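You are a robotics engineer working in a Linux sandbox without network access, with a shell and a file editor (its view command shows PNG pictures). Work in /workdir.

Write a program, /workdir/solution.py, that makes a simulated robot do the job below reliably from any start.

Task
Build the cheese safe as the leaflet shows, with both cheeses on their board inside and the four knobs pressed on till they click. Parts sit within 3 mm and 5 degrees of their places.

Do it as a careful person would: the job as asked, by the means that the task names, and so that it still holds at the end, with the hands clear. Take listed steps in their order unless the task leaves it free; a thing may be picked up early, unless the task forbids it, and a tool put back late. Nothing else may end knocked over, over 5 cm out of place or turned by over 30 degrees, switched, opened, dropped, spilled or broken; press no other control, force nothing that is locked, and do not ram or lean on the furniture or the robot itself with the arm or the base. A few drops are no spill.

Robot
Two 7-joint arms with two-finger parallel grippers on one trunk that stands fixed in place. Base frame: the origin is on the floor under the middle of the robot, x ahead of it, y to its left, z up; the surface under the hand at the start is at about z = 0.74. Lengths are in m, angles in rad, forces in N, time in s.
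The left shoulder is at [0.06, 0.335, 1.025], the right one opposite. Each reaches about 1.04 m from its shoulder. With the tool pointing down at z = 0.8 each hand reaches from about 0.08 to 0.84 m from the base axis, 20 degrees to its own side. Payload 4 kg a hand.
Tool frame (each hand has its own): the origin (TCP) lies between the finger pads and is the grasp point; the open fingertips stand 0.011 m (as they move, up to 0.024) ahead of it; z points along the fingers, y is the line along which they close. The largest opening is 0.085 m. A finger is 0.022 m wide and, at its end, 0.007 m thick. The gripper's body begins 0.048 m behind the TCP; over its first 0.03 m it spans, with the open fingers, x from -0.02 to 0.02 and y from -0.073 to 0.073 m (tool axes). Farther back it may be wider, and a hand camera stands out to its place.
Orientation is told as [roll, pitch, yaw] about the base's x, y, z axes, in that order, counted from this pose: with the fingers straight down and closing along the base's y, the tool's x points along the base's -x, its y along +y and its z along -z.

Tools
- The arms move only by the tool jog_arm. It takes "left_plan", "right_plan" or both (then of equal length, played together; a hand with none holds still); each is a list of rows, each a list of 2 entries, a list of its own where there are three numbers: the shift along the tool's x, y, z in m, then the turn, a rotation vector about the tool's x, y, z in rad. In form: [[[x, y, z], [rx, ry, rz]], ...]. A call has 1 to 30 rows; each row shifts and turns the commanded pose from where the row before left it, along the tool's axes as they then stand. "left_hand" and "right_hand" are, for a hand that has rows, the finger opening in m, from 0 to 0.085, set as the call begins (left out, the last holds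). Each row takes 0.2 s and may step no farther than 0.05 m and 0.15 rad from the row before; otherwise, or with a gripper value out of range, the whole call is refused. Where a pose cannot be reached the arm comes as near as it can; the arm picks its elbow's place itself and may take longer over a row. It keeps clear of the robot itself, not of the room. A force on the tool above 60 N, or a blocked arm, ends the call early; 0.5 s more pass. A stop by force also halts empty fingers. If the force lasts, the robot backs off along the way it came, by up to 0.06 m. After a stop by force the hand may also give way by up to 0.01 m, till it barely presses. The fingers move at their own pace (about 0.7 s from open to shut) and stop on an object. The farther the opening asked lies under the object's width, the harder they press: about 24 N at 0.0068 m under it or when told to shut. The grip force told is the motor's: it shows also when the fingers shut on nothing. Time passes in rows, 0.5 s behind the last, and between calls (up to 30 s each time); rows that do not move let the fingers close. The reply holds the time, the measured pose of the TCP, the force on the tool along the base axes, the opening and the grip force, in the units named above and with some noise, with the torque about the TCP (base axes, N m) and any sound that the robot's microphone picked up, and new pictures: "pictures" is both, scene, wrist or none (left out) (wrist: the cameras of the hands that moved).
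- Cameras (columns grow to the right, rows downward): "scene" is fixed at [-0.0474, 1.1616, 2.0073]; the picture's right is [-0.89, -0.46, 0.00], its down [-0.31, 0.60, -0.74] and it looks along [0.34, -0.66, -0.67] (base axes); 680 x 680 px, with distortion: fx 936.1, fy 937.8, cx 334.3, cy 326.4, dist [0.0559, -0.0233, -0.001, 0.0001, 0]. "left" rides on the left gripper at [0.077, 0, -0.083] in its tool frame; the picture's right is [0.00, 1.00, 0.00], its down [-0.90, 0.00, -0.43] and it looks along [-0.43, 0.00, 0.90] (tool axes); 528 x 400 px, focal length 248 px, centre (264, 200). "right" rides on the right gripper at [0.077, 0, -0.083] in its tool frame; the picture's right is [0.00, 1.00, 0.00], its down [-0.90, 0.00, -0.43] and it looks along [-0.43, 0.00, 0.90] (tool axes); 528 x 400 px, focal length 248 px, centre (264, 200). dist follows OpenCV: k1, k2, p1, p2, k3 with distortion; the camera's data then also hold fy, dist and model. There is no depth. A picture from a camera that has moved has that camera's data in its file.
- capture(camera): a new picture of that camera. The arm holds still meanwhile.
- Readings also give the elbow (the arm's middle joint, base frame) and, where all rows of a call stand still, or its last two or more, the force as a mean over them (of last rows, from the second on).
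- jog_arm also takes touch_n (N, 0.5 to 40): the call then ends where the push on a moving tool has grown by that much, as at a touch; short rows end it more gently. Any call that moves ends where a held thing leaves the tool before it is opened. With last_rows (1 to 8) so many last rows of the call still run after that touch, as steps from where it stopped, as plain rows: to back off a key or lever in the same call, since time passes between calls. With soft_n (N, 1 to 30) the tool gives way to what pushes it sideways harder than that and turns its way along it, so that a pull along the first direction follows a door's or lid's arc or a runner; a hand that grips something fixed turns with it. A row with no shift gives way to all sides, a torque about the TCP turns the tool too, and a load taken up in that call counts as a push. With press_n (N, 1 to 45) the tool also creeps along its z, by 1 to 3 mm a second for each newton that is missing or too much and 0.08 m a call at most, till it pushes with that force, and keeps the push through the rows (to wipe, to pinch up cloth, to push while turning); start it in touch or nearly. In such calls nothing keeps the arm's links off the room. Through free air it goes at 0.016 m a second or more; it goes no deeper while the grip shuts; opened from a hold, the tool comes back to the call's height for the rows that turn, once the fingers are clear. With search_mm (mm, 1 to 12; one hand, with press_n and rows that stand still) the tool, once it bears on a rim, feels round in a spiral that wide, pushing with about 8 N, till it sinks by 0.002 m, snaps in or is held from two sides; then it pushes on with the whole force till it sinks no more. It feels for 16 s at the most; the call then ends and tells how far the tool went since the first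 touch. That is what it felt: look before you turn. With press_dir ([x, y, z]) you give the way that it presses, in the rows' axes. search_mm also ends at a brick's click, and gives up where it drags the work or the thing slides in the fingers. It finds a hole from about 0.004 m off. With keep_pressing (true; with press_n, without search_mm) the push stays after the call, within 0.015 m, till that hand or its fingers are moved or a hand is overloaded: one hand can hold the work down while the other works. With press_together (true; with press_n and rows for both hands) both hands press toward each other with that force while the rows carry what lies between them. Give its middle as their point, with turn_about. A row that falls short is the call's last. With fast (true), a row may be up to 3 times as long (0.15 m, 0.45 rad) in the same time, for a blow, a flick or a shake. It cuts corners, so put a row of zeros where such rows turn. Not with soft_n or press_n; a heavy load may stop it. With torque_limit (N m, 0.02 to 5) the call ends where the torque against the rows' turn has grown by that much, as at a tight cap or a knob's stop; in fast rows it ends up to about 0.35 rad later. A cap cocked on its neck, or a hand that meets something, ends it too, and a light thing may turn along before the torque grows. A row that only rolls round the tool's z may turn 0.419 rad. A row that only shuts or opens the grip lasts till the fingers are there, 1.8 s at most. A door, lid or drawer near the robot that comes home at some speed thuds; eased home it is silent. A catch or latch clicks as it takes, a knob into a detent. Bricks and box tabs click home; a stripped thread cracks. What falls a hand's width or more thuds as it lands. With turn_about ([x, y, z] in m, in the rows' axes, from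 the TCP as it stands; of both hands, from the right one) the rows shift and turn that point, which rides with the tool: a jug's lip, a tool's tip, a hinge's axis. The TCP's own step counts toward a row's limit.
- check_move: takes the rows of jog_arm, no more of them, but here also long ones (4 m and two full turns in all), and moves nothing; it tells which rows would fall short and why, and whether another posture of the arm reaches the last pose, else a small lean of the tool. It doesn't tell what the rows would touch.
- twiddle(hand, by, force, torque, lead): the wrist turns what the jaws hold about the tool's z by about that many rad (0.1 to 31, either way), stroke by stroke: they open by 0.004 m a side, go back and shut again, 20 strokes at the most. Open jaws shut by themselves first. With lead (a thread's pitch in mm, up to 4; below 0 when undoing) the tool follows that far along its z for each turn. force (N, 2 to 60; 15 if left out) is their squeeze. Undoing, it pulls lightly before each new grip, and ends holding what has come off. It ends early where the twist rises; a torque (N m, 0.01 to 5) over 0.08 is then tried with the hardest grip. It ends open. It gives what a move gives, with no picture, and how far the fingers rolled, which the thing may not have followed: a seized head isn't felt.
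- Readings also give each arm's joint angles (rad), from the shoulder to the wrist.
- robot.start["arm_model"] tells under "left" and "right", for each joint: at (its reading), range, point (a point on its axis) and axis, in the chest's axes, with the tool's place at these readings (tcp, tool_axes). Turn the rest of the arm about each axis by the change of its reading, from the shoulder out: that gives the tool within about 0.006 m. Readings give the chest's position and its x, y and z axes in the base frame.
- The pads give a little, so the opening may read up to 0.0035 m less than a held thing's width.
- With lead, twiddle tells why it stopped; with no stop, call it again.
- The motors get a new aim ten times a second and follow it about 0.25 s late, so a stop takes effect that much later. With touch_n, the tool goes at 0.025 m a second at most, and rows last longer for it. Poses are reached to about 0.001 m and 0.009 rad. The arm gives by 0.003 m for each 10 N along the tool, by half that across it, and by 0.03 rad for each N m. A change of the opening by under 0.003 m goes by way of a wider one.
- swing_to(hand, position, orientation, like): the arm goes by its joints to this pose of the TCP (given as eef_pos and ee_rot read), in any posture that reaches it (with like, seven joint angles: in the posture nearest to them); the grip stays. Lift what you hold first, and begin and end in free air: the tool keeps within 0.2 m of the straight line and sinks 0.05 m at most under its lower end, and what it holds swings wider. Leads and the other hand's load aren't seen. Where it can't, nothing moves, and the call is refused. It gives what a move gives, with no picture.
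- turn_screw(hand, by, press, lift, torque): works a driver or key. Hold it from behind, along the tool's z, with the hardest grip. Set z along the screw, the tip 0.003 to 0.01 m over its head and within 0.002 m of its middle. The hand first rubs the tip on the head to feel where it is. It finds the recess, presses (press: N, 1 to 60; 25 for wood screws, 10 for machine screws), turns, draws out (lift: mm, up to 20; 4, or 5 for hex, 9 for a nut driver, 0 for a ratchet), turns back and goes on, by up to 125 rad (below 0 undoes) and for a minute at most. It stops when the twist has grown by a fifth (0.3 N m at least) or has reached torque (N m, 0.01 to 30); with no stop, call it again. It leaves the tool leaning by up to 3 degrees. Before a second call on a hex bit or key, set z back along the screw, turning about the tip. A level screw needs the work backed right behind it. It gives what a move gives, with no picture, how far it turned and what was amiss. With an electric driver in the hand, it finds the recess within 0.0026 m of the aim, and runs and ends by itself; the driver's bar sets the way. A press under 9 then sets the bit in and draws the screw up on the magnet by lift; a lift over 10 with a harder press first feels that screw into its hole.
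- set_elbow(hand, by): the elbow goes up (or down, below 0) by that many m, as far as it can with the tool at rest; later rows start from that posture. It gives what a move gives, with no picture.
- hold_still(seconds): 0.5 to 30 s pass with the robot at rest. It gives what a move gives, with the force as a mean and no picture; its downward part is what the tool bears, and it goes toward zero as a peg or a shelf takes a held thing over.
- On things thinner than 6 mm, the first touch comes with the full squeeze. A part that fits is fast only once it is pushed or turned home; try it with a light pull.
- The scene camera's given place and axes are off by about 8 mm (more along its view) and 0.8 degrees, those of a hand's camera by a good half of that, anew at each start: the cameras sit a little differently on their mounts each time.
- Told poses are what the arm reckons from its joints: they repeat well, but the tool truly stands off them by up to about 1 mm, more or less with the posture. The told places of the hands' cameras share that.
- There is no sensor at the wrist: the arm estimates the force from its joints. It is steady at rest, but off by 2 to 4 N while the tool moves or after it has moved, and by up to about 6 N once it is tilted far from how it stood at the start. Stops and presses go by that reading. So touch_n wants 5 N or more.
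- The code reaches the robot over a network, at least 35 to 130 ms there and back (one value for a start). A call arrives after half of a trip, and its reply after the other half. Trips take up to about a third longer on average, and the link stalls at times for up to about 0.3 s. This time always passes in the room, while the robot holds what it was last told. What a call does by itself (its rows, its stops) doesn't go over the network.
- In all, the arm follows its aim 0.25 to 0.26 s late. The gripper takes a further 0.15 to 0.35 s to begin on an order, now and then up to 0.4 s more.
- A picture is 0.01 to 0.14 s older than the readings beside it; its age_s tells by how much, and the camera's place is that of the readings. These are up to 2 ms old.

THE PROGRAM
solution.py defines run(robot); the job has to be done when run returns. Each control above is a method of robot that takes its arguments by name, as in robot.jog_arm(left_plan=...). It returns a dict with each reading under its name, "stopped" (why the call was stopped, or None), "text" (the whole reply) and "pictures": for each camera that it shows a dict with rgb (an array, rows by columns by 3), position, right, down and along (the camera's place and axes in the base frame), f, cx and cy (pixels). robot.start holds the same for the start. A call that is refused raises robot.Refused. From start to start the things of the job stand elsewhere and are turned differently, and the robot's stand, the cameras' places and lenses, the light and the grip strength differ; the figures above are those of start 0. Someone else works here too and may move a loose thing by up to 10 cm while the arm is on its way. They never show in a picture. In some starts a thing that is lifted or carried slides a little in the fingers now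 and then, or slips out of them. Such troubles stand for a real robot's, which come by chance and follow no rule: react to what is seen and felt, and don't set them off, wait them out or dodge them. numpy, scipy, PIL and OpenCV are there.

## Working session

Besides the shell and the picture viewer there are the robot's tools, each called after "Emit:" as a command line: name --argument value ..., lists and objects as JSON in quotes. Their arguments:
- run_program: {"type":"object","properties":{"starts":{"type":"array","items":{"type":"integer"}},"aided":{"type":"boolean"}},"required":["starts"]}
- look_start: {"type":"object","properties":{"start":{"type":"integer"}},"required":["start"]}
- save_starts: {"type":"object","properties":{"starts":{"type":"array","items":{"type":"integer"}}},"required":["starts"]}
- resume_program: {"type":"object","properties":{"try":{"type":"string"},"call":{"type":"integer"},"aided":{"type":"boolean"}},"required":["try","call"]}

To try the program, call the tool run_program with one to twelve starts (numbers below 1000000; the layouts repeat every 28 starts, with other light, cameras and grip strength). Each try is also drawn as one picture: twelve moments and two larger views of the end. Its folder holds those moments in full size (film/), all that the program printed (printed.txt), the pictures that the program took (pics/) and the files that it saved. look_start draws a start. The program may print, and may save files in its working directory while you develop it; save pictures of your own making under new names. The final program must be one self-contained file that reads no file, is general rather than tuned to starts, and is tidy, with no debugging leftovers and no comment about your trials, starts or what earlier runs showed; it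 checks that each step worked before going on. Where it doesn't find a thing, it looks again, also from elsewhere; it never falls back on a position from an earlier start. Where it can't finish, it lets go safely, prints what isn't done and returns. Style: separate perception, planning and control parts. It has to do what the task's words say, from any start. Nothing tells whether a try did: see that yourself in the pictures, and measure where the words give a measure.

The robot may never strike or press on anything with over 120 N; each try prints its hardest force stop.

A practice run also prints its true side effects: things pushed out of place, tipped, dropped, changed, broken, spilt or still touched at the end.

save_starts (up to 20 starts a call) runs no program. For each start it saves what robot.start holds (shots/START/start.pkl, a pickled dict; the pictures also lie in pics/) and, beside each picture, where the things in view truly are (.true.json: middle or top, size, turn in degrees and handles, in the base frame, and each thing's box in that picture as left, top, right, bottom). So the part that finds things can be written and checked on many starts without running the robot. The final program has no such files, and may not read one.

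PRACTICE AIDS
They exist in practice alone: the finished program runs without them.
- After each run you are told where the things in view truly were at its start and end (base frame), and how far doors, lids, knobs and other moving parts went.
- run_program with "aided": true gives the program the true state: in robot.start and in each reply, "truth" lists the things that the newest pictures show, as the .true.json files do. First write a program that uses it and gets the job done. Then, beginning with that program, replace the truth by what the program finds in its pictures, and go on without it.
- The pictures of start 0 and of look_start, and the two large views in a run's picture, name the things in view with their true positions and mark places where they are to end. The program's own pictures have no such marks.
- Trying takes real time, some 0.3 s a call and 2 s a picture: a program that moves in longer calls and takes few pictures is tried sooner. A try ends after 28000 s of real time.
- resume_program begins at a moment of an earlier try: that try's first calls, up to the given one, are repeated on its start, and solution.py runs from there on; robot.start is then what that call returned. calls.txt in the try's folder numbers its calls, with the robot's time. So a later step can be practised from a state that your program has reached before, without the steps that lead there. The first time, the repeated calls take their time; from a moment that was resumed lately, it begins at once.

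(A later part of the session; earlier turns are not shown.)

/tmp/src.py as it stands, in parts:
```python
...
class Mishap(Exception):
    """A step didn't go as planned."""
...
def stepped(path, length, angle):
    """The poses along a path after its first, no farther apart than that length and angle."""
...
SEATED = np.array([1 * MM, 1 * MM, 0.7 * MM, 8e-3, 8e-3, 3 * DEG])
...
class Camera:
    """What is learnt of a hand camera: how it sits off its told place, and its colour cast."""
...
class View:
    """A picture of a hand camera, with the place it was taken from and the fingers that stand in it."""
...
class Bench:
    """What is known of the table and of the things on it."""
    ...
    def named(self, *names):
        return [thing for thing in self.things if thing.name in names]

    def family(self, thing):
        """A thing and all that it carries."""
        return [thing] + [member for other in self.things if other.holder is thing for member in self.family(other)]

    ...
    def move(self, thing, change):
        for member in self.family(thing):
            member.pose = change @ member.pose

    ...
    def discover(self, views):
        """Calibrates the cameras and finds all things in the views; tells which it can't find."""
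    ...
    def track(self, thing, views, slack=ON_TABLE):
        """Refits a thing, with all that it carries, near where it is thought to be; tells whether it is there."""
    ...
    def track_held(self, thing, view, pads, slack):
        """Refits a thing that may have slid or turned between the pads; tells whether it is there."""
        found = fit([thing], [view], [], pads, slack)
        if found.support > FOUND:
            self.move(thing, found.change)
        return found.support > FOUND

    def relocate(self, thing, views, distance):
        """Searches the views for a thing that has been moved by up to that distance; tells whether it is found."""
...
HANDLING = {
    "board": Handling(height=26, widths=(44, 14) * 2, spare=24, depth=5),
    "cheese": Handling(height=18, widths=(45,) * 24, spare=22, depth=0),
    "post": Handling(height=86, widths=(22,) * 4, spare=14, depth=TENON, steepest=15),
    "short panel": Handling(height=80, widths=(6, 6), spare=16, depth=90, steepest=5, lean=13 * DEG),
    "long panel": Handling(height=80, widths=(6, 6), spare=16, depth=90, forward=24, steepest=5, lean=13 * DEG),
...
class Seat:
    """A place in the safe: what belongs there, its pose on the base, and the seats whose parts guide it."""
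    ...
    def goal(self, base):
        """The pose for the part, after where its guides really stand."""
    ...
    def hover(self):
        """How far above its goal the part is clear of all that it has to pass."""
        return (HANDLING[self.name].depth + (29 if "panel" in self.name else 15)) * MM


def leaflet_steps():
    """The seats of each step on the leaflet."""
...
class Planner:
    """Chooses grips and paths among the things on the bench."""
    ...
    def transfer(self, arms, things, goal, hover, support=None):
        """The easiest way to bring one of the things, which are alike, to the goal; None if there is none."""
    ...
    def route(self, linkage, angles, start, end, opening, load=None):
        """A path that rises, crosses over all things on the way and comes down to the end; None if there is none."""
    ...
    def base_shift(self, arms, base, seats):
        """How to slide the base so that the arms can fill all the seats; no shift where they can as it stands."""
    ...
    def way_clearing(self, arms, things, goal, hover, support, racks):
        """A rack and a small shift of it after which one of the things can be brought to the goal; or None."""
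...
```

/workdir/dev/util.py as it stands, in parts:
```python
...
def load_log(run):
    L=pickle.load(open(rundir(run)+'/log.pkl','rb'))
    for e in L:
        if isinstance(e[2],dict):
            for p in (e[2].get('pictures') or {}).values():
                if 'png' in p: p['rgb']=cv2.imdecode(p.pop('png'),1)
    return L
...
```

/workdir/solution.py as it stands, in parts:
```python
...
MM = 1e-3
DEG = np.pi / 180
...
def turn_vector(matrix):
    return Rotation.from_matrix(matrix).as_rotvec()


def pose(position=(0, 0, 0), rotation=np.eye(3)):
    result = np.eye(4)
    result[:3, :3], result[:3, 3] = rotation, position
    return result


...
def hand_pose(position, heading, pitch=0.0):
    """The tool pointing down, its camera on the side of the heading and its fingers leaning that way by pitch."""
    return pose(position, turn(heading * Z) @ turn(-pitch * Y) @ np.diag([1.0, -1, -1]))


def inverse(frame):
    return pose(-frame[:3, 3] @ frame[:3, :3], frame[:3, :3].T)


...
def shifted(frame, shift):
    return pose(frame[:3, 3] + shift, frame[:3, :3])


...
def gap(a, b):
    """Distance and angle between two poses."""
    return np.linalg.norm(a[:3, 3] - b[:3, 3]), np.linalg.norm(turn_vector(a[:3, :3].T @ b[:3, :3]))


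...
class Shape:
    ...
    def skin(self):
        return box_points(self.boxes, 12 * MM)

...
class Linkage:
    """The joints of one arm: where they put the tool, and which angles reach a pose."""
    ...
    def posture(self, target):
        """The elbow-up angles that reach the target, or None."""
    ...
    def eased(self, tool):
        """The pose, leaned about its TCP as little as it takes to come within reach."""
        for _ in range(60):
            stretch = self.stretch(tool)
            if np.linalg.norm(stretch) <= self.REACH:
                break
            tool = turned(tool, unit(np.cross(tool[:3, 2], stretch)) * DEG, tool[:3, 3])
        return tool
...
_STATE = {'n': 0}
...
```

```bash
cd /workdir; cat > dev/src/50_control.py <<'E'


# ======================================================================================
# Control
# ======================================================================================

class Arm:
    """One arm: its readings, its camera, and the motions that it makes."""

    DOWN = np.diag([-1.0, 1, -1])

    def __init__(self, robot, side):
        start = robot.start
        self.robot, self.side, self.outward = robot, side, 1 if side == "left" else -1
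        self.linkage = Linkage(start["arm_model"][side], pose(start["chest position"], np.array(start["chest axes"]).T))
        self.camera = Camera()
        self.read(start)
        self.aim = self.tool

    def read(self, reply):
        own = {name.split("_", 1)[1]: value for name, value in reply.items() if name.startswith(self.side + "_")}
        self.tool = pose(own["eef_pos"], Rotation.from_euler("xyz", own["ee_rot"]).as_matrix() @ self.DOWN)
        self.angles, self.force = np.array(own["joint angles"]), np.array(own["force"])
        self.opening, self.squeeze = own["width"], own["finger_force"]
        self.stopped, self.text = reply.get("stopped"), reply.get("text", "")
        picture = (reply.get("pictures") or {}).get(self.side)
        self.view = picture and View(picture, self.camera, self.tool, self.opening)

    def call(self, name, **arguments):
        try:
            self.read(getattr(self.robot, name)(**arguments))
        except self.robot.Refused as refusal:
            raise Mishap(f"the {self.side} arm refused a move: {refusal}") from refusal

    def swing(self, target):
        """Goes by the joints to a pose in free air, elbow up."""
        self.call("swing_to", hand=self.side, position=target[:3, 3].tolist(), like=self.linkage.posture(target).tolist(),
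                  orientation=Rotation.from_matrix(target[:3, :3] @ self.DOWN).as_euler("xyz").tolist())
        self.aim = self.tool if self.stopped else target

    def follow(self, *path, opening=None, pace=0.045, rest=1, look=False, **options):
        """Moves the tool along a path and rests for some rows; tells whether it came to the end."""
        poses = stepped([self.aim, *path], pace, 0.14)
        poses += [(poses or [self.aim])[-1]] * rest
        if opening is not None:
            options[self.side + "_hand"] = float(np.clip(opening, 0, 0.085))
        while poses:
            part, poses = poses[:30], poses[30:]
            steps = [inverse(a) @ b for a, b in zip([self.aim, *part], part)]
            options[self.side + "_plan"] = [[step[:3, 3].tolist(), turn_vector(step[:3, :3]).tolist()] for step in steps]
            self.call("jog_arm", **options, **({"pictures": "wrist"} if look and not poses else {}))
            self.aim = part[-1]
            if self.stopped or np.any(np.greater(gap(self.tool, self.aim), (6 * MM, 0.04))):
                self.aim = self.tool
                return False
        return True

    def look(self):
        self.follow(look=True)
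        return self.view

    def corrected(self, target):
        """The aim that brings the tool to the target, if the arm stands off its aim as it does now."""
        return target @ inverse(self.tool) @ self.aim

    def grip_gently(self, width):
        """Closes the fingers on a soft thing in small steps, till they just hold it."""
        for under in np.arange(2, 6, 0.5) * MM:
            self.follow(opening=width - under, rest=4)
            if self.squeeze > 3:
                return
E
cat > dev/src/60_job.py <<'E'


# ======================================================================================
# The job
# ======================================================================================

class Builder:
    """Takes the leaflet's steps one by one, looking before and after each."""

    SURVEY = (((0.62, 0.06, 1.12), 0, 25), ((0.66, 0.02, 1.04), -90, 10),
              ((0.62, -0.04, 1.02), 90, 10), ((0.56, -0.12, 1.02), -140, 0))

    def __init__(self, robot):
        self.arms = [Arm(robot, "left"), Arm(robot, "right")]
        self.bench = Bench()
        self.planner = Planner(self.bench)
        self.steps = leaflet_steps()
        self.load = None

    @property
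    def base(self):
        return self.bench.named("base")[0]

    # ---- getting about ----

    def park(self, arm):
        place = hand_pose((0.36, arm.outward * 0.56, 1.08), arm.outward * 0.6)
        if gap(arm.tool, place)[0] > 0.02:
            self.rise(arm)
            arm.swing(place)

    def rise(self, arm):
        """Takes an empty hand up into free air."""
        height = self.bench.height + 0.25 - arm.aim[2, 3]
        if height > 0:
            arm.follow(*map(arm.linkage.eased, stepped([arm.aim, shifted(arm.aim, height * Z)], 0.04, 1)), rest=0)

    def travel(self, arm, end, opening=None):
        """Goes over all things to a pose and looks from there."""
        for other in self.arms:
            if other is not arm:
                self.park(other)
        path = self.planner.route(arm.linkage, arm.angles, arm.aim, end, round(opening or arm.opening, 3), self.load)
        drifted = np.abs(arm.angles[2]) > 0.35
        if not self.load and (path is None or drifted):
            self.rise(arm)
            arm.swing(arm.linkage.eased(shifted(end, max(self.bench.height + 0.25 - end[2, 3], 0) * Z)))
            path = [arm.linkage.eased(tool) for tool in stepped([shifted(end, (arm.aim[2, 3] - end[2, 3]) * Z), end], 0.04, 1)]
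        if path is None:
            raise Mishap("there is no way to carry it there")
        if not arm.follow(*path, opening=opening, look=True):
            raise Mishap(f"the arm was stopped on its way: {arm.stopped}")
        self.carry(arm)

    def carry(self, arm):
        """Brings the model of the held thing along with the hand."""
        if self.load:
            thing, hold = self.load
            thing.pose = arm.tool @ hold

    # ---- looking ----

    def survey(self):
        views = []
        self.park(self.arms[1])
        for arm, middle in zip(self.arms, (0.15, -0.3)):
            for (x, y, z), heading, pitch in self.SURVEY:
                arm.swing(hand_pose((x, middle + arm.outward * y, z), arm.outward * heading * DEG, pitch * DEG))
                views.append(arm.look())
            if arm is self.arms[0]:
                self.park(arm)
        missing = self.bench.discover(views)
        if missing:
            raise Mishap("not found: " + ", ".join(missing))

    def see(self, thing, view):
        """Updates a thing, and what it stands in, from a close view; tells whether it is about where it was."""
        if thing.holder is None:
            return self.bench.track(thing, [view])
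        return self.see(thing.holder, view) and self.bench.track(thing, [view], SEATED)

    def search(self, arm, thing):
        """Looks for a thing that isn't where it was."""
        while thing.holder:
            thing = thing.holder
        self.rise(arm)
        if not self.bench.relocate(thing, [arm.look()], 0.12):
            raise Mishap(f"the {thing.name} isn't to be found")

    # ---- handling ----

    def reach(self, plan):
        """Brings the open fingers round a thing."""
        arm, thing, grip = plan.arm, plan.thing, plan.grip

        def grasp(rise=0.0):
            return arm.linkage.eased(shifted(thing.pose @ grip.tool, rise * Z))

        above = thing.skin[:, 2].max() - (thing.pose @ grip.pads)[2, 3] + 35 * MM
        self.travel(arm, grasp(above), grip.opening)
        for rise, leeway in ((above, 12 * MM), (0, 4 * MM)):
            planned = grasp()
            if not self.see(thing, arm.view):
                self.search(arm, thing)
                raise Mishap(f"the {thing.name} has been moved")
            if gap(planned, grasp())[0] > leeway:
                raise Mishap(f"the {thing.name} has been moved")
            if rise:
                arm.follow(grasp(above - 20 * MM), rest=0)
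                if not arm.follow(grasp(), touch_n=10, look=True):
                    raise Mishap(f"the hand met something at the {thing.name}")
        if gap(arm.tool, grasp())[0] > 1.5 * MM:
            arm.follow(arm.corrected(grasp()))

    def take(self, plan):
        """Grips a thing and draws it out of its place."""
        arm, thing, grip = plan.arm, plan.thing, plan.grip
        self.reach(plan)
        if thing.name == "cheese":
            arm.grip_gently(grip.width)
        else:
            arm.follow(opening=0, rest=6)
        if abs(arm.opening - grip.width) > 5 * MM:
            arm.follow(opening=grip.opening, rest=4)
            raise Mishap(f"the fingers missed the {thing.name}")
        drawn = arm.linkage.eased(thing.pose @ grip.tool) @ inverse(grip.tool)
        thing.holder, self.load = None, (thing, inverse(grip.tool))
        arm.follow(arm.linkage.eased(shifted(arm.aim, Planner.DRAW * drawn[:3, 2])), pace=0.008, rest=0)

    def line_up(self, plan, seat, rise):
        """Measures the held thing and its seat in one view; gives the tool's pose for the thing that far above its goal."""
        arm, thing = plan.arm, plan.thing
        self.carry(arm)
        if not self.bench.track_held(thing, arm.view, arm.tool @ inverse(plan.grip.tool) @ plan.grip.pads, IN_HAND[thing.name]):
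            raise Mishap(f"the {thing.name} isn't as it was in the hand")
        self.load = thing, inverse(arm.tool) @ thing.pose
        if thing.name != "roof":
            if not self.bench.track(self.base, [arm.view]):
                raise Mishap("the base has been moved")
            for guide in seat.guides:
                self.bench.track(guide.part, [arm.view], SEATED)
        return shifted(seat.goal(self.base) @ plan.likeness @ inverse(self.load[1]), rise * Z)

    def insert(self, plan, seat):
        """Carries the held thing to its seat and lowers it in."""
        arm, thing, depth = plan.arm, plan.thing, HANDLING[seat.name].depth * MM
        self.travel(arm, shifted(seat.goal(self.base) @ plan.likeness @ inverse(self.load[1]), seat.hover() * Z))
        rise = depth + 3 * MM
        target = self.line_up(plan, seat, rise)
        arm.follow(shifted(target, (arm.aim[2, 3] - target[2, 3]) * Z), target, pace=0.01, look=True)
        target = self.line_up(plan, seat, rise)
        for _ in range(3):
            foot = (arm.tool @ self.load[1])[:2, 3] - (target @ self.load[1])[:2, 3]
            if np.linalg.norm(foot) < 0.4 * MM and gap(arm.tool, target)[1] < 0.01:
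                break
            arm.follow(arm.corrected(target))
        if thing.name == "cheese":
            arm.follow(shifted(arm.aim, (1.2 * MM - rise) * Z))
        else:
            arm.follow(shifted(arm.aim, -(rise + 4 * MM) * Z), touch_n=8, rest=2)
            if thing.name == "knob":
                arm.follow(press_n=25, press_dir=(-Z @ arm.aim[:3, :3]).tolist(), rest=10)
                arm.aim = arm.tool
        self.carry(arm)
        _NOTES.append(f"INSERT {thing.name} off {((thing.pose[:3, 3] - seat.goal(self.base)[:3, 3]) / MM).round(1)}")

    def let_go(self, plan, holder):
        arm, thing = plan.arm, plan.thing
        arm.follow(opening=plan.grip.opening, rest=5)
        self.load, thing.holder = None, holder
        rise = thing.skin[:, 2].max() - (thing.pose @ plan.grip.pads)[2, 3] + 45 * MM
        arm.follow(*map(arm.linkage.eased, stepped([arm.aim, shifted(arm.aim, rise * Z)], 0.02, 1)), look=True)

    def slide(self, carrier, shift):
        """Slides the base or a rack over the table by a part that sits in it."""
        plans = [self.planner.transfer(self.arms, [part], shifted(part.pose, shift), 0, carrier)
                 for part in self.bench.family(carrier)[1:]]
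        plan = min(filter(None, plans), key=lambda plan: plan.cost)
        self.reach(plan)
        plan.arm.follow(opening=0, rest=6)
        plan.arm.follow(shifted(plan.arm.aim, shift), pace=0.005)
        self.bench.move(carrier, pose(shift))
        self.let_go(plan, carrier)
        self.see(plan.thing, plan.arm.view)

    def fill(self, seat):
        """Puts a part into a seat."""
        loose = [thing for thing in self.bench.named(seat.name) if thing.holder is not self.base]
        task = self.arms, loose, seat.goal(self.base), seat.hover(), self.base
        plan = self.planner.transfer(*task)
        if plan is None:
            self.slide(*self.planner.way_clearing(*task, self.bench.named("post rack", "panel rack")))
            plan = self.planner.transfer(*task)
        _NOTES.append(f"PLAN {seat.name} {plan.arm.side} pitch {np.arcsin(plan.grip.pads[2, 0]) / DEG:.0f} cost {plan.cost:.2f}")
        if seat.name == "roof":
            self.travel(plan.arm, shifted(seat.goal(self.base) @ plan.likeness @ plan.grip.tool, 24 * MM * Z), plan.grip.opening)
            self.bench.track(self.base, [plan.arm.view])
            for guide in seat.guides:
                self.bench.track(guide.part, [plan.arm.view], SEATED)
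        self.take(plan)
        self.insert(plan, seat)
        plan.thing.pose = seat.goal(self.base)
        self.let_go(plan, self.base)
        seat.part = plan.thing
        self.see(plan.thing, plan.arm.view)

    def build(self):
        self.survey()
        for step in self.steps:
            for seat in sorted(step, key=lambda seat: -seat.goal(self.base)[0, 3]):
                for attempt in range(3):
                    try:
                        self.fill(seat)
                        break
                    except Mishap as mishap:
                        print(seat.name, mishap)
                        _NOTES.append(f"MISHAP {mishap}")
                        if self.load or attempt == 2:
                            return
            if step is self.steps[0]:
                shift = self.planner.base_shift(self.arms, self.base, [Seat(seat.name, seat.offset) for seat in sum(self.steps[2:], [])])
                if shift.any():
                    self.slide(self.base, shift)
        for arm in self.arms:
            self.park(arm)


IN_HAND = {name: np.array([3 * MM, 0.7 * MM, 4 * MM, 0.01, 0.05, 0.01]) for name in HANDLING}


def run(robot):
    Builder(robot).build()
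E
cat > dev/trace.py <<'E'


# ---- dev only: logging and replay ----
import pickle as _pickle, os as _os, time as _time, traceback as _traceback
_NOTES = []; _FITS = []; _STATE = {'n': 0}
class _Trace:
    def __init__(s, robot, replay=None, upto=0):
        s._r = robot; s.Refused = robot.Refused; s.log = []; s.pre = []
        s.start = robot.start
        if replay:
            import sys; sys.path.insert(0, '/workdir/dev')
            from util import load_log
            old = load_log(replay); s.start = old[0][2]; s.pre = [e for e in old[1:] if e[3] <= upto]
        s.n = 0; s.log.append(('start', {}, s._slim(s.start), 0))
    def _slim(s, o):
        if not isinstance(o, dict): return o
        o = dict(o)
        if o.get('pictures'):
            o['pictures'] = {k: {**{a: b for a, b in p.items() if a != 'rgb'}, 'png': cv2.imencode('.png', p['rgb'])[1]} for k, p in o['pictures'].items()}
        return o
    def __getattr__(s, name):
        def call(**kw):
            s.n += 1; _STATE['n'] = s.n
            if s.pre:
                e = s.pre.pop(0); assert e[0] == name, (e[0], name, s.n); o = e[2]
                if isinstance(o, str): s.log.append((name, kw, o, s.n)); raise s.Refused(o)
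            else:
                try: o = getattr(s._r, name)(**kw)
                except s.Refused as error:
                    s.log.append((name, kw, str(error), s.n)); _NOTES.append(f'{s.n} REFUSED {error}'); raise
            s.log.append((name, kw, s._slim(o), s.n))
            side = kw.get('hand') or ('left' if 'left_plan' in kw else 'right')
            extra = {k: v for k, v in kw.items() if not k.endswith('_plan') and k not in ('hand', 'position', 'orientation', 'like', 'press_dir')}
            known = ('time', 'left_', 'right_', 'chest ', 'picture')
            text = [l for l in o['text'].split('\n') if l and not l.startswith(known)]
            _NOTES.append(f"{s.n} {name[:3]} {side[0]} t{o['time']:.0f} r{len(kw.get(side + '_plan', ()))} p{o[side + '_eef_pos']} F{o[side + '_force']} w{o[side + '_width']} g{o[side + '_finger_force']} q3 {o[side + '_joint angles'][2]:.2f} "
                          + ' '.join(f'{k[-5:]}={v:.4g}' if not isinstance(v, str) else v for k, v in extra.items()) + f" {o['stopped'] or ''} {text or ''}")
            return o
        return call
_fit = fit
def fit(things, views, others, frame, slack):
    f = _fit(things, views, others, frame, slack)
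    if _STATE['n'] > 19 and len(views) < 4:
        pack = lambda ts: [(t.name, t.pose.copy()) for t in ts]
        _FITS.append(dict(n=_STATE['n'], things=pack(things), others=pack(others), frame=frame.copy(), slack=slack, change=f.change, support=f.support, mount=views[0].camera.mount))
        local = inverse(frame) @ f.change @ frame
        _NOTES.append(f"     fit {things[0].name}+{len(things) - 1} {f.support:.2f}/{f.samples} d{(local[:3, 3] * 1e3).round(1)} r{(turn_vector(local[:3, :3]) * 1e3).round()}")
    return f
_run = run
def run(robot):
    t = _Trace(robot, *_RESUME); t0 = _time.time(); c0 = _time.process_time()
    try: _run(t)
    except Exception: print(_traceback.format_exc())
    finally:
        _pickle.dump(t.log, open('log.pkl', 'wb')); _pickle.dump(_FITS, open('fits.pkl', 'wb'))
        open('notes.txt', 'w').write('\n'.join(_NOTES) + '\n')
        print('calls', t.n, 'real %.0f cpu %.0f' % (_time.time() - t0, _time.process_time() - c0))
E
cat > dev/build.sh <<'E'
#!/bin/bash
# build.sh            -> dev build with tracing;  build.sh RUN UPTO -> dev build that replays;  build.sh final
cd /workdir
cat dev/src/*.py > solution.py
if [ "$1" != final ]; then
  if [ -n "$1" ]; then echo "_RESUME = ('$1', $2)" >> solution.py; else echo "_RESUME = ()" >> solution.py; fi
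  cat dev/trace.py >> solution.py
fi
python -c "import ast;ast.parse(open('solution.py').read())" && wc -l solution.py
E
chmod +x dev/build.sh; dev/build.sh
```

```text
1441 solution.py
```

Emit:
run_program --starts '[0,29,33,39]'

```text
start 0: the program ran to its end; ended at 179 s after 55 calls; force stops 0; side effects: none; picture: runs/012_start0/film.png
truly, at the start (base frame, m): cheese safe base middle [0.496, -0.152, 0.757], turned -88.0 degrees; corner post middle [0.493, 0.169, 0.811], turned -94.0 degrees; corner post middle [0.489, 0.119, 0.811], turned -94.0 degrees; corner post middle [0.486, 0.069, 0.811], turned -94.0 degrees; corner post middle [0.483, 0.019, 0.811], turned -94.0 degrees; short gauze panel middle [0.561, -0.377, 0.792], turned -95.0 degrees; short gauze panel middle [0.601, -0.381, 0.792], turned -95.0 degrees; long gauze panel middle [0.641, -0.384, 0.792], turned -95.0 degrees; long gauze panel middle [0.681, -0.388, 0.792], turned -95.0 degrees; cheese board middle [0.66, -0.07, 0.758], turned 85.0 degrees; small goat cheese middle [0.845, -0.498, 0.755], turned 128.0 degrees; small goat cheese middle [0.7, -0.565, 0.755], turned 81.0 degrees; cheese safe roof middle [0.643, 0.126, 0.761], turned -85.0 degrees; wooden knob middle [0.852, 0.199, 0.753], turned -37.0 degrees; wooden knob middle [0.755, 0.292, 0.753], turned 162.0 degrees; wooden knob middle [0.653, 0.399, 0.753], turned -153.0 degrees
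truly, at the end (base frame, m): cheese safe base middle [0.496, -0.152, 0.757], turned -88.0 degrees; corner post middle [0.493, 0.169, 0.811], turned -94.0 degrees; corner post middle [0.489, 0.119, 0.811], turned -94.0 degrees; corner post middle [0.486, 0.069, 0.811], turned -94.0 degrees; corner post middle [0.483, 0.019, 0.811], turned -94.0 degrees; short gauze panel middle [0.561, -0.377, 0.792], turned -95.0 degrees; short gauze panel middle [0.601, -0.381, 0.792], turned -95.0 degrees; long gauze panel middle [0.641, -0.384, 0.792], turned -95.0 degrees; long gauze panel middle [0.681, -0.388, 0.792], turned -95.0 degrees; cheese board middle [0.497, -0.152, 0.787], turned 92.0 degrees; small goat cheese middle [0.845, -0.498, 0.755], turned 128.0 degrees; small goat cheese middle [0.497, -0.185, 0.793], turned -172.0 degrees; cheese safe roof middle [0.643, 0.126, 0.761], turned -85.0 degrees; wooden knob middle [0.852, 0.199, 0.753], turned -37.0 degrees; wooden knob middle [0.755, 0.292, 0.753], turned 162.0 degrees; wooden knob middle [0.653, 0.399, 0.753], turned -153.0 degrees
cheese the cheese has been moved
cheese the cheese has been moved
cheese the cheese has been moved
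calls 55 real 150 cpu 25

start 29: the program ran to its end; ended at 190 s after 59 calls; force stops 0; side effects: none; picture: runs/012_start29/film.png
truly, at the start (base frame, m): cheese safe base middle [0.692, -0.174, 0.757], turned 10.0 degrees; corner post middle [0.575, 0.221, 0.811], turned -90.0 degrees; corner post middle [0.575, 0.171, 0.811], turned -90.0 degrees; corner post middle [0.575, 0.121, 0.811], turned -90.0 degrees; corner post middle [0.574, 0.071, 0.811], turned -90.0 degrees; short gauze panel middle [0.694, -0.398, 0.792], turned -98.0 degrees; short gauze panel middle [0.734, -0.404, 0.792], turned -98.0 degrees; long gauze panel middle [0.774, -0.41, 0.792], turned -98.0 degrees; long gauze panel middle [0.813, -0.415, 0.792], turned -98.0 degrees; cheese board middle [0.509, -0.167, 0.758], turned 95.0 degrees; small goat cheese middle [0.722, -0.646, 0.755], turned 20.0 degrees; small goat cheese middle [0.505, -0.384, 0.755], turned -161.0 degrees; cheese safe roof middle [0.698, 0.089, 0.761], turned -89.0 degrees; wooden knob middle [0.578, -0.049, 0.753], turned 71.0 degrees; wooden knob middle [0.813, 0.046, 0.753], turned -4.0 degrees; wooden knob middle [0.497, 0.102, 0.753], turned 6.0 degrees
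truly, at the end (base frame, m): cheese safe base middle [0.62, -0.192, 0.757], turned 10.0 degrees; corner post middle [0.575, 0.221, 0.811], turned -90.0 degrees; corner post middle [0.575, 0.171, 0.811], turned -90.0 degrees; corner post middle [0.575, 0.121, 0.811], turned -90.0 degrees; corner post middle [0.574, 0.071, 0.811], turned -90.0 degrees; short gauze panel middle [0.694, -0.398, 0.792], turned -98.0 degrees; short gauze panel middle [0.734, -0.404, 0.792], turned -98.0 degrees; long gauze panel middle [0.774, -0.41, 0.792], turned -98.0 degrees; long gauze panel middle [0.813, -0.415, 0.792], turned -98.0 degrees; cheese board middle [0.619, -0.193, 0.787], turned 10.0 degrees; small goat cheese middle [0.722, -0.646, 0.755], turned 20.0 degrees; small goat cheese middle [0.654, -0.187, 0.793], turned -152.0 degrees; cheese safe roof middle [0.698, 0.089, 0.761], turned -89.0 degrees; wooden knob middle [0.578, -0.049, 0.753], turned 71.0 degrees; wooden knob middle [0.813, 0.046, 0.753], turned -4.0 degrees; wooden knob middle [0.497, 0.102, 0.753], turned 6.0 degrees
cheese the cheese has been moved
cheese the cheese has been moved
cheese the cheese has been moved
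calls 59 real 163 cpu 27

start 33: the program ran to its end; ended at 248 s after 83 calls; force stops 0; side effects: cs post1 is still touched; picture: runs/012_start33/film.png
truly, at the start (base frame, m): cheese safe base middle [0.442, -0.137, 0.757], turned -179.0 degrees; corner post middle [0.428, 0.241, 0.811], turned -84.0 degrees; corner post middle [0.434, 0.191, 0.811], turned -84.0 degrees; corner post middle [0.439, 0.141, 0.811], turned -84.0 degrees; corner post middle [0.444, 0.092, 0.811], turned -84.0 degrees; short gauze panel middle [0.519, -0.359, 0.792], turned -77.0 degrees; short gauze panel middle [0.558, -0.35, 0.792], turned -77.0 degrees; long gauze panel middle [0.597, -0.341, 0.792], turned -77.0 degrees; long gauze panel middle [0.636, -0.332, 0.792], turned -77.0 degrees; cheese board middle [0.632, -0.543, 0.758], turned -139.0 degrees; small goat cheese middle [0.386, -0.541, 0.755], turned -28.0 degrees; small goat cheese middle [0.738, -0.42, 0.755], turned -28.0 degrees; cheese safe roof middle [0.586, 0.191, 0.761], turned -84.0 degrees; wooden knob middle [0.507, 0.356, 0.753], turned 40.0 degrees; wooden knob middle [0.613, 0.343, 0.753], turned 143.0 degrees; wooden knob middle [0.528, 0.036, 0.753], turned -59.0 degrees
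truly, at the end (base frame, m): cheese safe base middle [0.442, -0.137, 0.757], turned -179.0 degrees; corner post middle [0.524, -0.256, 0.78], turned -88.0 degrees; corner post middle [0.52, -0.081, 0.846], turned -179.0 degrees; corner post middle [0.439, 0.141, 0.811], turned -84.0 degrees; corner post middle [0.444, 0.092, 0.811], turned -84.0 degrees; short gauze panel middle [0.519, -0.359, 0.792], turned -77.0 degrees; short gauze panel middle [0.558, -0.35, 0.792], turned -77.0 degrees; long gauze panel middle [0.597, -0.341, 0.792], turned -77.0 degrees; long gauze panel middle [0.636, -0.332, 0.792], turned -77.0 degrees; cheese board middle [0.442, -0.138, 0.787], turned -179.0 degrees; small goat cheese middle [0.478, -0.137, 0.793], turned 3.0 degrees; small goat cheese middle [0.411, -0.138, 0.793], turned -26.0 degrees; cheese safe roof middle [0.586, 0.191, 0.761], turned -84.0 degrees; wooden knob middle [0.507, 0.356, 0.753], turned 40.0 degrees; wooden knob middle [0.613, 0.343, 0.753], turned 143.0 degrees; wooden knob middle [0.528, 0.036, 0.753], turned -59.0 degrees
cheese the cheese has been moved
post the base has been moved
calls 83 real 209 cpu 27

start 39: the program ran to its end; ended at 200 s after 61 calls; force stops 0; side effects: none; picture: runs/012_start39/film.png
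truly, at the start (base frame, m): cheese safe base middle [0.476, -0.045, 0.757], turned 179.0 degrees; corner post middle [0.459, 0.238, 0.811], turned -97.0 degrees; corner post middle [0.454, 0.188, 0.811], turned -97.0 degrees; corner post middle [0.448, 0.138, 0.811], turned -97.0 degrees; corner post middle [0.442, 0.089, 0.811], turned -97.0 degrees; short gauze panel middle [0.582, -0.343, 0.792], turned -87.0 degrees; short gauze panel middle [0.622, -0.341, 0.792], turned -87.0 degrees; long gauze panel middle [0.662, -0.338, 0.792], turned -87.0 degrees; long gauze panel middle [0.702, -0.336, 0.792], turned -87.0 degrees; cheese board middle [0.399, -0.243, 0.758], turned -64.0 degrees; small goat cheese middle [0.511, -0.21, 0.755], turned -125.0 degrees; small goat cheese middle [0.457, -0.412, 0.755], turned -75.0 degrees; cheese safe roof middle [0.594, 0.198, 0.761], turned -90.0 degrees; wooden knob middle [0.55, 0.406, 0.753], turned 145.0 degrees; wooden knob middle [0.381, 0.089, 0.753], turned -78.0 degrees; wooden knob middle [0.752, 0.156, 0.753], turned -63.0 degrees
truly, at the end (base frame, m): cheese safe base middle [0.476, -0.045, 0.757], turned 179.0 degrees; corner post middle [0.459, 0.238, 0.811], turned -97.0 degrees; corner post middle [0.454, 0.188, 0.811], turned -97.0 degrees; corner post middle [0.448, 0.138, 0.811], turned -97.0 degrees; corner post middle [0.442, 0.089, 0.811], turned -97.0 degrees; short gauze panel middle [0.582, -0.343, 0.792], turned -87.0 degrees; short gauze panel middle [0.622, -0.341, 0.792], turned -87.0 degrees; long gauze panel middle [0.662, -0.338, 0.792], turned -87.0 degrees; long gauze panel middle [0.702, -0.336, 0.792], turned -87.0 degrees; cheese board middle [0.476, -0.045, 0.787], turned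 0.0 degrees; small goat cheese middle [0.511, -0.044, 0.793], turned -139.0 degrees; small goat cheese middle [0.459, -0.41, 0.755], turned -76.0 degrees; cheese safe roof middle [0.594, 0.198, 0.761], turned -90.0 degrees; wooden knob middle [0.55, 0.406, 0.753], turned 145.0 degrees; wooden knob middle [0.381, 0.089, 0.753], turned -78.0 degrees; wooden knob middle [0.752, 0.156, 0.753], turned -63.0 degrees
board the board has been moved
cheese the arm was stopped on its way: stopped in row 1 (right hand): the held thing left the tool; the commanded pose is now the measured one
calls 61 real 164 cpu 25
```

```bash
cd /workdir; wc -l dev/src/*; sed -n '19,200p' runs/012_start33/notes.txt | cut -c1-230
```

```text
   24 dev/src/00_head.py
  118 dev/src/10_geometry.py
  204 dev/src/20_shapes.py
  409 dev/src/30_perception.py
   82 dev/src/40_linkage.py
  243 dev/src/45_planner.py
   71 dev/src/50_control.py
  232 dev/src/60_job.py
 1383 total
PLAN board right pitch 0 cost 0.01
19 jog r t117 r21 p[0.6302, -0.5449, 0.8225] F[0.7, 0.0, 0.9] w0.0685 g0.0 q3 0.39 _hand=0.068 wrist  ["right joints allow a turn about the tool's z of: [4.712, -2.443]"]
20 jog r t118 r1 p[0.6305, -0.5442, 0.8049] F[0.3, 0.0, 1.5] w0.0685 g0.0 q3 0.38   ["right joints allow a turn about the tool's z of: [4.712, -2.443]"]
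21 jog r t120 r2 p[0.6309, -0.5444, 0.7787] F[-1.3, -0.9, 0.9] w0.0678 g0.1 q3 0.37 uch_n=10 wrist  ["right joints allow a turn about the tool's z of: [4.712, -2.443]"]
     fit board+0 0.60/84 d[-1.2  0.   0.8] r[ 0. -2. -2.]
22 jog r t122 r6 p[0.6309, -0.5444, 0.779] F[-0.2, 0.1, 0.5] w0.0442 g21.8 q3 0.37 _hand=0  ["right joints allow a turn about the tool's z of: [4.712, -2.443]"]
23 jog r t123 r4 p[0.631, -0.5442, 0.8035] F[-0.4, 1.2, 0.8] w0.0442 g21.9 q3 0.37   ["right joints allow a turn about the tool's z of: [4.712, -2.443]"]
24 jog r t129 r23 p[0.4401, -0.1363, 0.827] F[-1.5, -0.8, 0.6] w0.0442 g21.7 q3 0.52 wrist  ["right joints allow a turn about the tool's z of: [3.665, -4.538]"]
     fit board+0 0.77/68 d[ 0.2  0.2 -0.8] r[-1.  6. -2.]
     fit base+0 0.82/85 d[ 1.7 -1.6  1. ] r[ 0. -1.  1.]
25 jog r t130 r4 p[0.4413, -0.1373, 0.815] F[-0.6, -0.9, 0.3] w0.0442 g22.2 q3 0.51 wrist  ["right joints allow a turn about the tool's z of: [3.665, -4.538]"]
     fit board+0 0.80/68 d[ 0.2 -0.2 -0.7] r[-0. -2. -1.]
     fit base+0 0.84/84 d[0.1 0.4 1.4] r[ 0. -1. -1.]
26 jog r t131 r2 p[0.4415, -0.1383, 0.8152] F[0.6, -0.3, -0.9] w0.0442 g22.3 q3 0.51   ["right joints allow a turn about the tool's z of: [3.665, -4.538]"]
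27 jog r t133 r3 p[0.4411, -0.1382, 0.8081] F[-0.1, 0.6, 0.7] w0.0442 g21.6 q3 0.50 uch_n=8 stopped in row 2 (right hand): the force on the tool changed by as much as was asked; the commanded pose now lies on the row's line, as fa
INSERT board off [-0.3 -0.2  0.9]
28 jog r t135 r5 p[0.4412, -0.1382, 0.8081] F[0.0, 1.1, 0.9] w0.0678 g0.1 q3 0.50 _hand=0.068  ["right joints allow a turn about the tool's z of: [3.665, -4.538]"]
29 jog r t136 r4 p[0.4416, -0.1381, 0.8633] F[0.3, -0.8, -1.1] w0.0678 g0.0 q3 0.56 wrist  ["right joints allow a turn about the tool's z of: [3.665, -4.538]"]
     fit base+1 0.83/191 d[-0.2 -0.3  1.1] r[-0. -1. -0.]
     fit board+0 0.87/88 d[-0.1 -0.   0.2] r[-1.  4. -3.]
PLAN cheese right pitch 0 cost 0.00
30 jog r t138 r4 p[0.4406, -0.1381, 0.9897] F[-0.2, -1.1, 0.7] w0.0678 g0.0 q3 0.64   ["right joints allow a turn about the tool's z of: [3.665, -3.665]"]
31 swi r t143 r0 p[0.3786, -0.5456, 0.9904] F[0.1, -0.9, 1.7] w0.0678 g0.1 q3 0.03   
32 jog r t144 r6 p[0.3782, -0.5453, 0.8168] F[0.8, -0.2, 0.8] w0.0672 g0.0 q3 0.03 _hand=0.067 wrist  ["right joints allow a turn about the tool's z of: [4.189, -4.189]"]
     fit cheese+0 0.36/74 d[8.3 5.4 0.7] r[-1.  0.  0.]
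33 jog r t146 r5 p[0.3786, -0.5452, 0.9908] F[-1.2, -0.9, 0.0] w0.0672 g0.1 q3 0.05   ["right joints allow a turn about the tool's z of: [3.316, -3.142]"]
34 jog r t147 r1 p[0.3787, -0.5453, 0.9903] F[0.0, -1.1, 0.9] w0.0672 g0.1 q3 0.05 wrist  ["right joints allow a turn about the tool's z of: [3.316, -3.142]"]
     fit cheese+0 0.51/54 d[ 3.6 -2.6  0. ] r[-0.  0. -0.]
     fit cheese+0 0.51/54 d[ 0.7 -2.6  0.1] r[-0.  0. -0.]
     fit cheese+0 0.46/56 d[-0.9  0.7 -0.3] r[-0. -0.  0.]
     fit cheese+0 0.51/54 d[ 0.7 -5.6  0. ] r[-0.  0. -0.]
MISHAP the cheese has been moved
PLAN cheese right pitch 0 cost 0.00
35 jog r t149 r8 p[0.3833, -0.5435, 0.817] F[-0.1, -0.2, -0.4] w0.0672 g0.2 q3 0.01 _hand=0.067 wrist  ["right joints allow a turn about the tool's z of: [4.189, -4.189]"]
     fit cheese+0 0.48/78 d[ 0.9  3.1 -2.3] r[0. 0. 0.]
36 jog r t150 r1 p[0.3846, -0.5409, 0.7944] F[0.2, 0.2, 1.6] w0.0672 g0.0 q3 0.01   ["right joints allow a turn about the tool's z of: [4.189, -4.189]"]
37 jog r t152 r2 p[0.3845, -0.541, 0.7677] F[-0.8, -1.1, 1.0] w0.0672 g0.0 q3 0.01 uch_n=10 wrist  ["right joints allow a turn about the tool's z of: [4.189, -4.189]"]
     fit cheese+0 0.65/80 d[-0.8  0.2 -2.1] r[-0.  0.  0.]
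38 jog r t154 r4 p[0.3845, -0.5409, 0.7678] F[-0.8, -0.7, 0.7] w0.0445 g1.4 q3 0.01 _hand=0.043  ["right joints allow a turn about the tool's z of: [4.189, -4.189]"]
39 jog r t156 r4 p[0.3845, -0.5409, 0.7678] F[-0.7, -0.7, 1.1] w0.0445 g3.8 q3 0.01 _hand=0.0425  ["right joints allow a turn about the tool's z of: [4.189, -4.189]"]
40 jog r t157 r4 p[0.3841, -0.5407, 0.7925] F[1.5, 0.3, -0.7] w0.0445 g3.3 q3 0.01   ["right joints allow a turn about the tool's z of: [4.189, -4.189]"]
41 jog r t162 r18 p[0.475, -0.1375, 0.8232] F[0.0, -0.7, 0.1] w0.0445 g3.7 q3 -0.11 wrist  ["right joints allow a turn about the tool's z of: [3.665, -4.363]"]
     fit cheese+0 0.66/44 d[-1.   0.2  0.1] r[ -1. -23.  -0.]
     fit base+1 0.81/164 d[0.  0.1 1. ] r[ 0. -0.  0.]
     fit board+0 0.82/64 d[ 0.  -0.   0.1] r[-0. -0.  0.]
42 jog r t163 r4 p[0.4763, -0.138, 0.8109] F[-0.7, -0.8, -0.6] w0.0445 g3.2 q3 -0.10 wrist  ["right joints allow a turn about the tool's z of: [3.665, -4.538]"]
     fit cheese+0 0.72/57 d[ 0.1  0.2 -0.3] r[  0. -16.  -0.]
     fit base+1 0.80/145 d[-0.1  0.   1.1] r[ 0. -0.  0.]
     fit board+0 0.75/47 d[ 0.1 -0.   0.1] r[-0. -1. -1.]
43 jog r t164 r2 p[0.4756, -0.1369, 0.8106] F[0.6, -0.5, -0.3] w0.0445 g3.1 q3 -0.10   ["right joints allow a turn about the tool's z of: [3.665, -4.538]"]
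44 jog r t165 r2 p[0.4765, -0.1378, 0.8117] F[1.6, 0.0, 0.0] w0.0445 g3.3 q3 -0.09   ["right joints allow a turn about the tool's z of: [3.665, -4.538]"]
45 jog r t166 r2 p[0.4757, -0.1371, 0.8105] F[0.1, -0.5, -0.8] w0.0445 g3.5 q3 -0.10   ["right joints allow a turn about the tool's z of: [3.665, -4.538]"]
46 jog r t167 r2 p[0.4759, -0.1369, 0.8094] F[0.3, -0.3, 0.2] w0.0445 g3.5 q3 -0.09   ["right joints allow a turn about the tool's z of: [3.665, -4.538]"]
INSERT cheese off [-0.3  0.7  1.4]
47 jog r t169 r5 p[0.4759, -0.1369, 0.8094] F[0.2, -0.1, 1.0] w0.0675 g0.2 q3 -0.09 _hand=0.067  ["right joints allow a turn about the tool's z of: [3.665, -4.538]"]
48 jog r t171 r4 p[0.4759, -0.1371, 0.8664] F[0.1, -0.5, -0.6] w0.0675 g0.1 q3 -0.11 wrist  ["right joints allow a turn about the tool's z of: [3.665, -4.538]"]
     fit base+2 0.68/299 d[0.1 0.  1.1] r[ 2. -1. -1.]
     fit cheese+0 0.50/70 d[ 1.2 -0.5 -1.4] r[ 2.  3. -0.]
PLAN cheese right pitch 0 cost 0.00
49 jog r t175 r19 p[0.737, -0.422, 0.8133] F[0.0, 0.1, 0.8] w0.0675 g0.2 q3 -0.07 _hand=0.067 wrist  ["right joints allow a turn about the tool's z of: [3.491, -3.142]"]
     fit cheese+0 0.62/76 d[-0.7  0.1 -2.6] r[ 0.  0. -0.]
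50 jog r t176 r1 p[0.7361, -0.4217, 0.7944] F[1.2, -1.2, 0.0] w0.0675 g0.1 q3 -0.07   ["right joints allow a turn about the tool's z of: [3.491, -3.142]"]
51 jog r t178 r2 p[0.7364, -0.4218, 0.7672] F[0.5, -0.3, -0.1] w0.0675 g0.1 q3 -0.07 uch_n=10 wrist  ["right joints allow a turn about the tool's z of: [3.491, -3.142]"]
     fit cheese+0 0.62/84 d[-0.6  0.2 -2.3] r[0. 0. 0.]
52 jog r t180 r4 p[0.7364, -0.4218, 0.7674] F[0.2, 0.1, 1.0] w0.0442 g2.2 q3 -0.07 _hand=0.043  ["right joints allow a turn about the tool's z of: [3.491, -3.142]"]
53 jog r t182 r4 p[0.7364, -0.4218, 0.7674] F[0.0, 0.3, 1.2] w0.0442 g2.5 q3 -0.07 _hand=0.0425  ["right joints allow a turn about the tool's z of: [3.491, -3.142]"]
54 jog r t183 r4 p[0.7364, -0.4218, 0.7675] F[0.3, 0.8, 1.1] w0.0442 g4.5 q3 -0.07 _hand=0.042  ["right joints allow a turn about the tool's z of: [3.491, -3.142]"]
55 jog r t185 r4 p[0.7366, -0.4217, 0.7923] F[-0.5, -0.7, 0.6] w0.0442 g4.1 q3 -0.07   ["right joints allow a turn about the tool's z of: [3.491, -3.142]"]
56 jog r t190 r21 p[0.4075, -0.1389, 0.8231] F[-0.2, 0.7, 0.2] w0.0442 g4.1 q3 -0.11 wrist  ["right joints allow a turn about the tool's z of: [3.665, -4.712]"]
     fit cheese+0 0.62/49 d[-0.5 -0.  -0.4] r[  0. -30.   0.]
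     fit base+2 0.78/110 d[0.4 0.  1.4] r[ 1. -3.  1.]
     fit board+0 0.96/46 d[ 0.1 -0.   0.3] r[-1. -3. -0.]
57 jog r t191 r4 p[0.4076, -0.1395, 0.8111] F[1.0, 1.0, 0.3] w0.0442 g4.2 q3 -0.08 wrist  ["right joints allow a turn about the tool's z of: [3.665, -4.712]"]
     fit cheese+0 0.73/49 d[ 0.5  0.2 -0.3] r[  0. -24.  -0.]
     fit base+2 0.81/118 d[ 0.2 -0.2  1.3] r[-1. -2.  1.]
     fit board+0 0.97/45 d[-0.  -0.1  0.1] r[-0. -0. -1.]
58 jog r t192 r2 p[0.4075, -0.1381, 0.8109] F[0.5, -1.7, 1.1] w0.0442 g4.6 q3 -0.07   ["right joints allow a turn about the tool's z of: [3.665, -4.712]"]
59 jog r t193 r2 p[0.4077, -0.1393, 0.8106] F[0.9, -0.1, -1.2] w0.0442 g4.3 q3 -0.06   ["right joints allow a turn about the tool's z of: [3.665, -4.712]"]
60 jog r t194 r2 p[0.4076, -0.1383, 0.8104] F[1.6, -0.7, -0.2] w0.0442 g4.1 q3 -0.07   ["right joints allow a turn about the tool's z of: [3.665, -4.712]"]
61 jog r t195 r2 p[0.408, -0.1392, 0.8091] F[1.2, -0.3, 0.7] w0.0442 g4.6 q3 -0.07   ["right joints allow a turn about the tool's z of: [3.665, -4.712]"]
INSERT cheese off [ 0.3 -0.3  1.4]
62 jog r t198 r5 p[0.4079, -0.1391, 0.8091] F[1.1, -0.6, 1.3] w0.0672 g0.1 q3 -0.07 _hand=0.067  ["right joints allow a turn about the tool's z of: [3.665, -4.712]"]
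63 jog r t199 r4 p[0.4075, -0.1385, 0.8658] F[0.3, -1.1, -0.9] w0.0672 g0.1 q3 -0.09 wrist  ["right joints allow a turn about the tool's z of: [3.665, -4.712]"]
     fit base+3 0.71/227 d[-0.6  0.1  0.9] r[-5. -1. -2.]
     fit cheese+0 0.51/62 d[ 2.3 -0.8 -1.1] r[3. 3. 0.]
PLAN post right pitch 0 cost 0.04
64 jog r t203 r18 p[0.4266, 0.2414, 0.924] F[0.7, -0.4, 0.7] w0.0365 g0.0 q3 -0.45 _hand=0.036 wrist  ["right joints allow a turn about the tool's z of: [3.84, -2.618]"]
     fit post rack+4 0.81/329 d[-0.5 -1.9  2.1] r[-2. -4.  2.]
     fit post+0 0.86/97 d[ 0.1 -0.1  0.1] r[-1. -1. -5.]
65 jog r t204 r1 p[0.4286, 0.2408, 0.9064] F[0.6, -1.1, 0.8] w0.0365 g0.0 q3 -0.45   ["right joints allow a turn about the tool's z of: [3.84, -2.618]"]
66 jog r t207 r3 p[0.4279, 0.2402, 0.8504] F[0.0, -0.4, 2.0] w0.0365 g0.2 q3 -0.44 uch_n=10 wrist  ["right joints allow a turn about the tool's z of: [3.84, -2.618]"]
     fit post rack+4 0.74/181 d[-0.6  1.   1.4] r[-1. -4. -6.]
     fit post+0 0.81/96 d[0.2 0.2 0. ] r[ 2.  1. 12.]
67 jog r t210 r6 p[0.4282, 0.2401, 0.8505] F[0.7, -1.2, 1.7] w0.0221 g21.7 q3 -0.44 _hand=0  ["right joints allow a turn about the tool's z of: [3.84, -2.618]"]
68 jog r t211 r4 p[0.4282, 0.2406, 0.8761] F[0.1, 0.2, 0.9] w0.0221 g21.6 q3 -0.44   ["right joints allow a turn about the tool's z of: [3.84, -2.618]"]
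69 jog r t218 r30 p[0.5224, -0.1928, 0.9754] F[-0.3, 0.5, -0.8] w0.0221 g21.7 q3 0.19   ["right joints allow a turn about the tool's z of: [2.094, -5.76]"]
70 jog r t220 r4 p[0.522, -0.1935, 0.885] F[0.5, -1.4, -1.0] w0.0221 g22.8 q3 0.16 wrist  ["right joints allow a turn about the tool's z of: [2.094, -5.76]"]
     fit post+0 0.72/79 d[0.3 0.2 1.1] r[-9. 27.  3.]
     fit base+3 0.70/264 d[-0.2  0.6  0.7] r[-3.  7.  2.]
71 jog r t221 r4 p[0.5232, -0.1923, 0.8732] F[0.3, -0.4, 2.0] w0.0221 g22.1 q3 0.14 wrist  ["right joints allow a turn about the tool's z of: [2.094, -5.76]"]
     fit post+0 0.74/79 d[-0.1 -0.1  0.3] r[-3. -1.  2.]
     fit base+3 0.69/260 d[0.4 0.1 1.1] r[-2.  6.  0.]
72 jog r t222 r2 p[0.5231, -0.192, 0.8747] F[-0.3, -0.5, 0.2] w0.0221 g21.4 q3 0.14   ["right joints allow a turn about the tool's z of: [2.094, -5.76]"]
73 jog r t223 r2 p[0.5231, -0.192, 0.8745] F[0.4, -0.2, 0.6] w0.0221 g22.1 q3 0.14   ["right joints allow a turn about the tool's z of: [2.094, -5.76]"]
74 jog r t224 r3 p[0.5231, -0.192, 0.871] F[-0.2, -1.7, 1.7] w0.0221 g22.3 q3 0.14 uch_n=8 stopped in row 1 (right hand): the force on the tool changed by as much as was asked; the commanded pose now lies on the row's line, as far
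INSERT post off [-0.1 -0.1 15.6]
75 jog r t226 r5 p[0.5231, -0.192, 0.871] F[-0.1, -1.8, 1.0] w0.0365 g0.1 q3 0.14 _hand=0.036  ["right joints allow a turn about the tool's z of: [2.094, -5.76]"]
76 jog r t228 r6 p[0.5235, -0.1921, 0.9576] F[1.7, 0.2, 1.8] w0.0365 g0.1 q3 0.17 wrist  ["right joints allow a turn about the tool's z of: [2.094, -5.76]"]
     fit base+4 0.63/461 d[-0.4 -0.8  0.2] r[-1.  5.  2.]
     fit post+0 0.31/97 d[-1.2 -0.2 -0.2] r[-3. -2. 48.]
PLAN post right pitch 0 cost 0.01
77 jog r t235 r28 p[0.4344, 0.1898, 0.9259] F[0.9, 0.1, 0.8] w0.0365 g0.2 q3 -0.56 _hand=0.036 wrist  ["right joints allow a turn about the tool's z of: [3.84, -2.793]"]
     fit post rack+3 0.75/326 d[-0.2 -0.7  1.7] r[-3.  0.  5.]
     fit post+0 0.81/97 d[-0.1  0.1  0.2] r[ 1. -1. 12.]
78 jog r t236 r1 p[0.4349, 0.1913, 0.9074] F[-0.3, -0.2, 0.0] w0.0365 g0.1 q3 -0.56   ["right joints allow a turn about the tool's z of: [4.014, -2.793]"]
79 jog r t238 r3 p[0.4345, 0.191, 0.851] F[0.5, -0.4, 1.8] w0.0365 g0.0 q3 -0.54 uch_n=10 wrist  ["right joints allow a turn about the tool's z of: [4.014, -2.793]"]
     fit post rack+3 0.65/197 d[-0.1  0.2  1.4] r[-2. -3. -4.]
     fit post+0 0.72/96 d[ 0.1 -0.1 -0.1] r[-0.  1. -0.]
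80 jog r t240 r2 p[0.4338, 0.19, 0.8503] F[1.6, -0.8, 1.3] w0.0365 g0.1 q3 -0.54   ["right joints allow a turn about the tool's z of: [4.014, -2.793]"]
81 jog r t242 r6 p[0.4338, 0.1905, 0.8498] F[0.7, -0.4, 2.8] w0.0221 g22.3 q3 -0.54 _hand=0  ["right joints allow a turn about the tool's z of: [4.014, -2.793]"]
82 jog r t243 r4 p[0.4337, 0.1903, 0.8752] F[0.5, -0.7, 1.2] w0.0221 g21.9 q3 -0.54   ["right joints allow a turn about the tool's z of: [4.014, -2.793]"]
83 jog r t248 r20 p[0.5211, -0.0817, 0.8846] F[0.1, -0.1, 1.2] w0.0221 g21.0 q3 -0.22 wrist  ["right joints allow a turn about the tool's z of: [3.316, -4.363]"]
     fit post+0 0.83/77 d[-0.8  0.   0.8] r[ 4.  1. -0.]
     fit base+4 0.21/340 d[-2.2  0.5 -1.1] r[ 1.  2. -7.]
MISHAP the base has been moved
```

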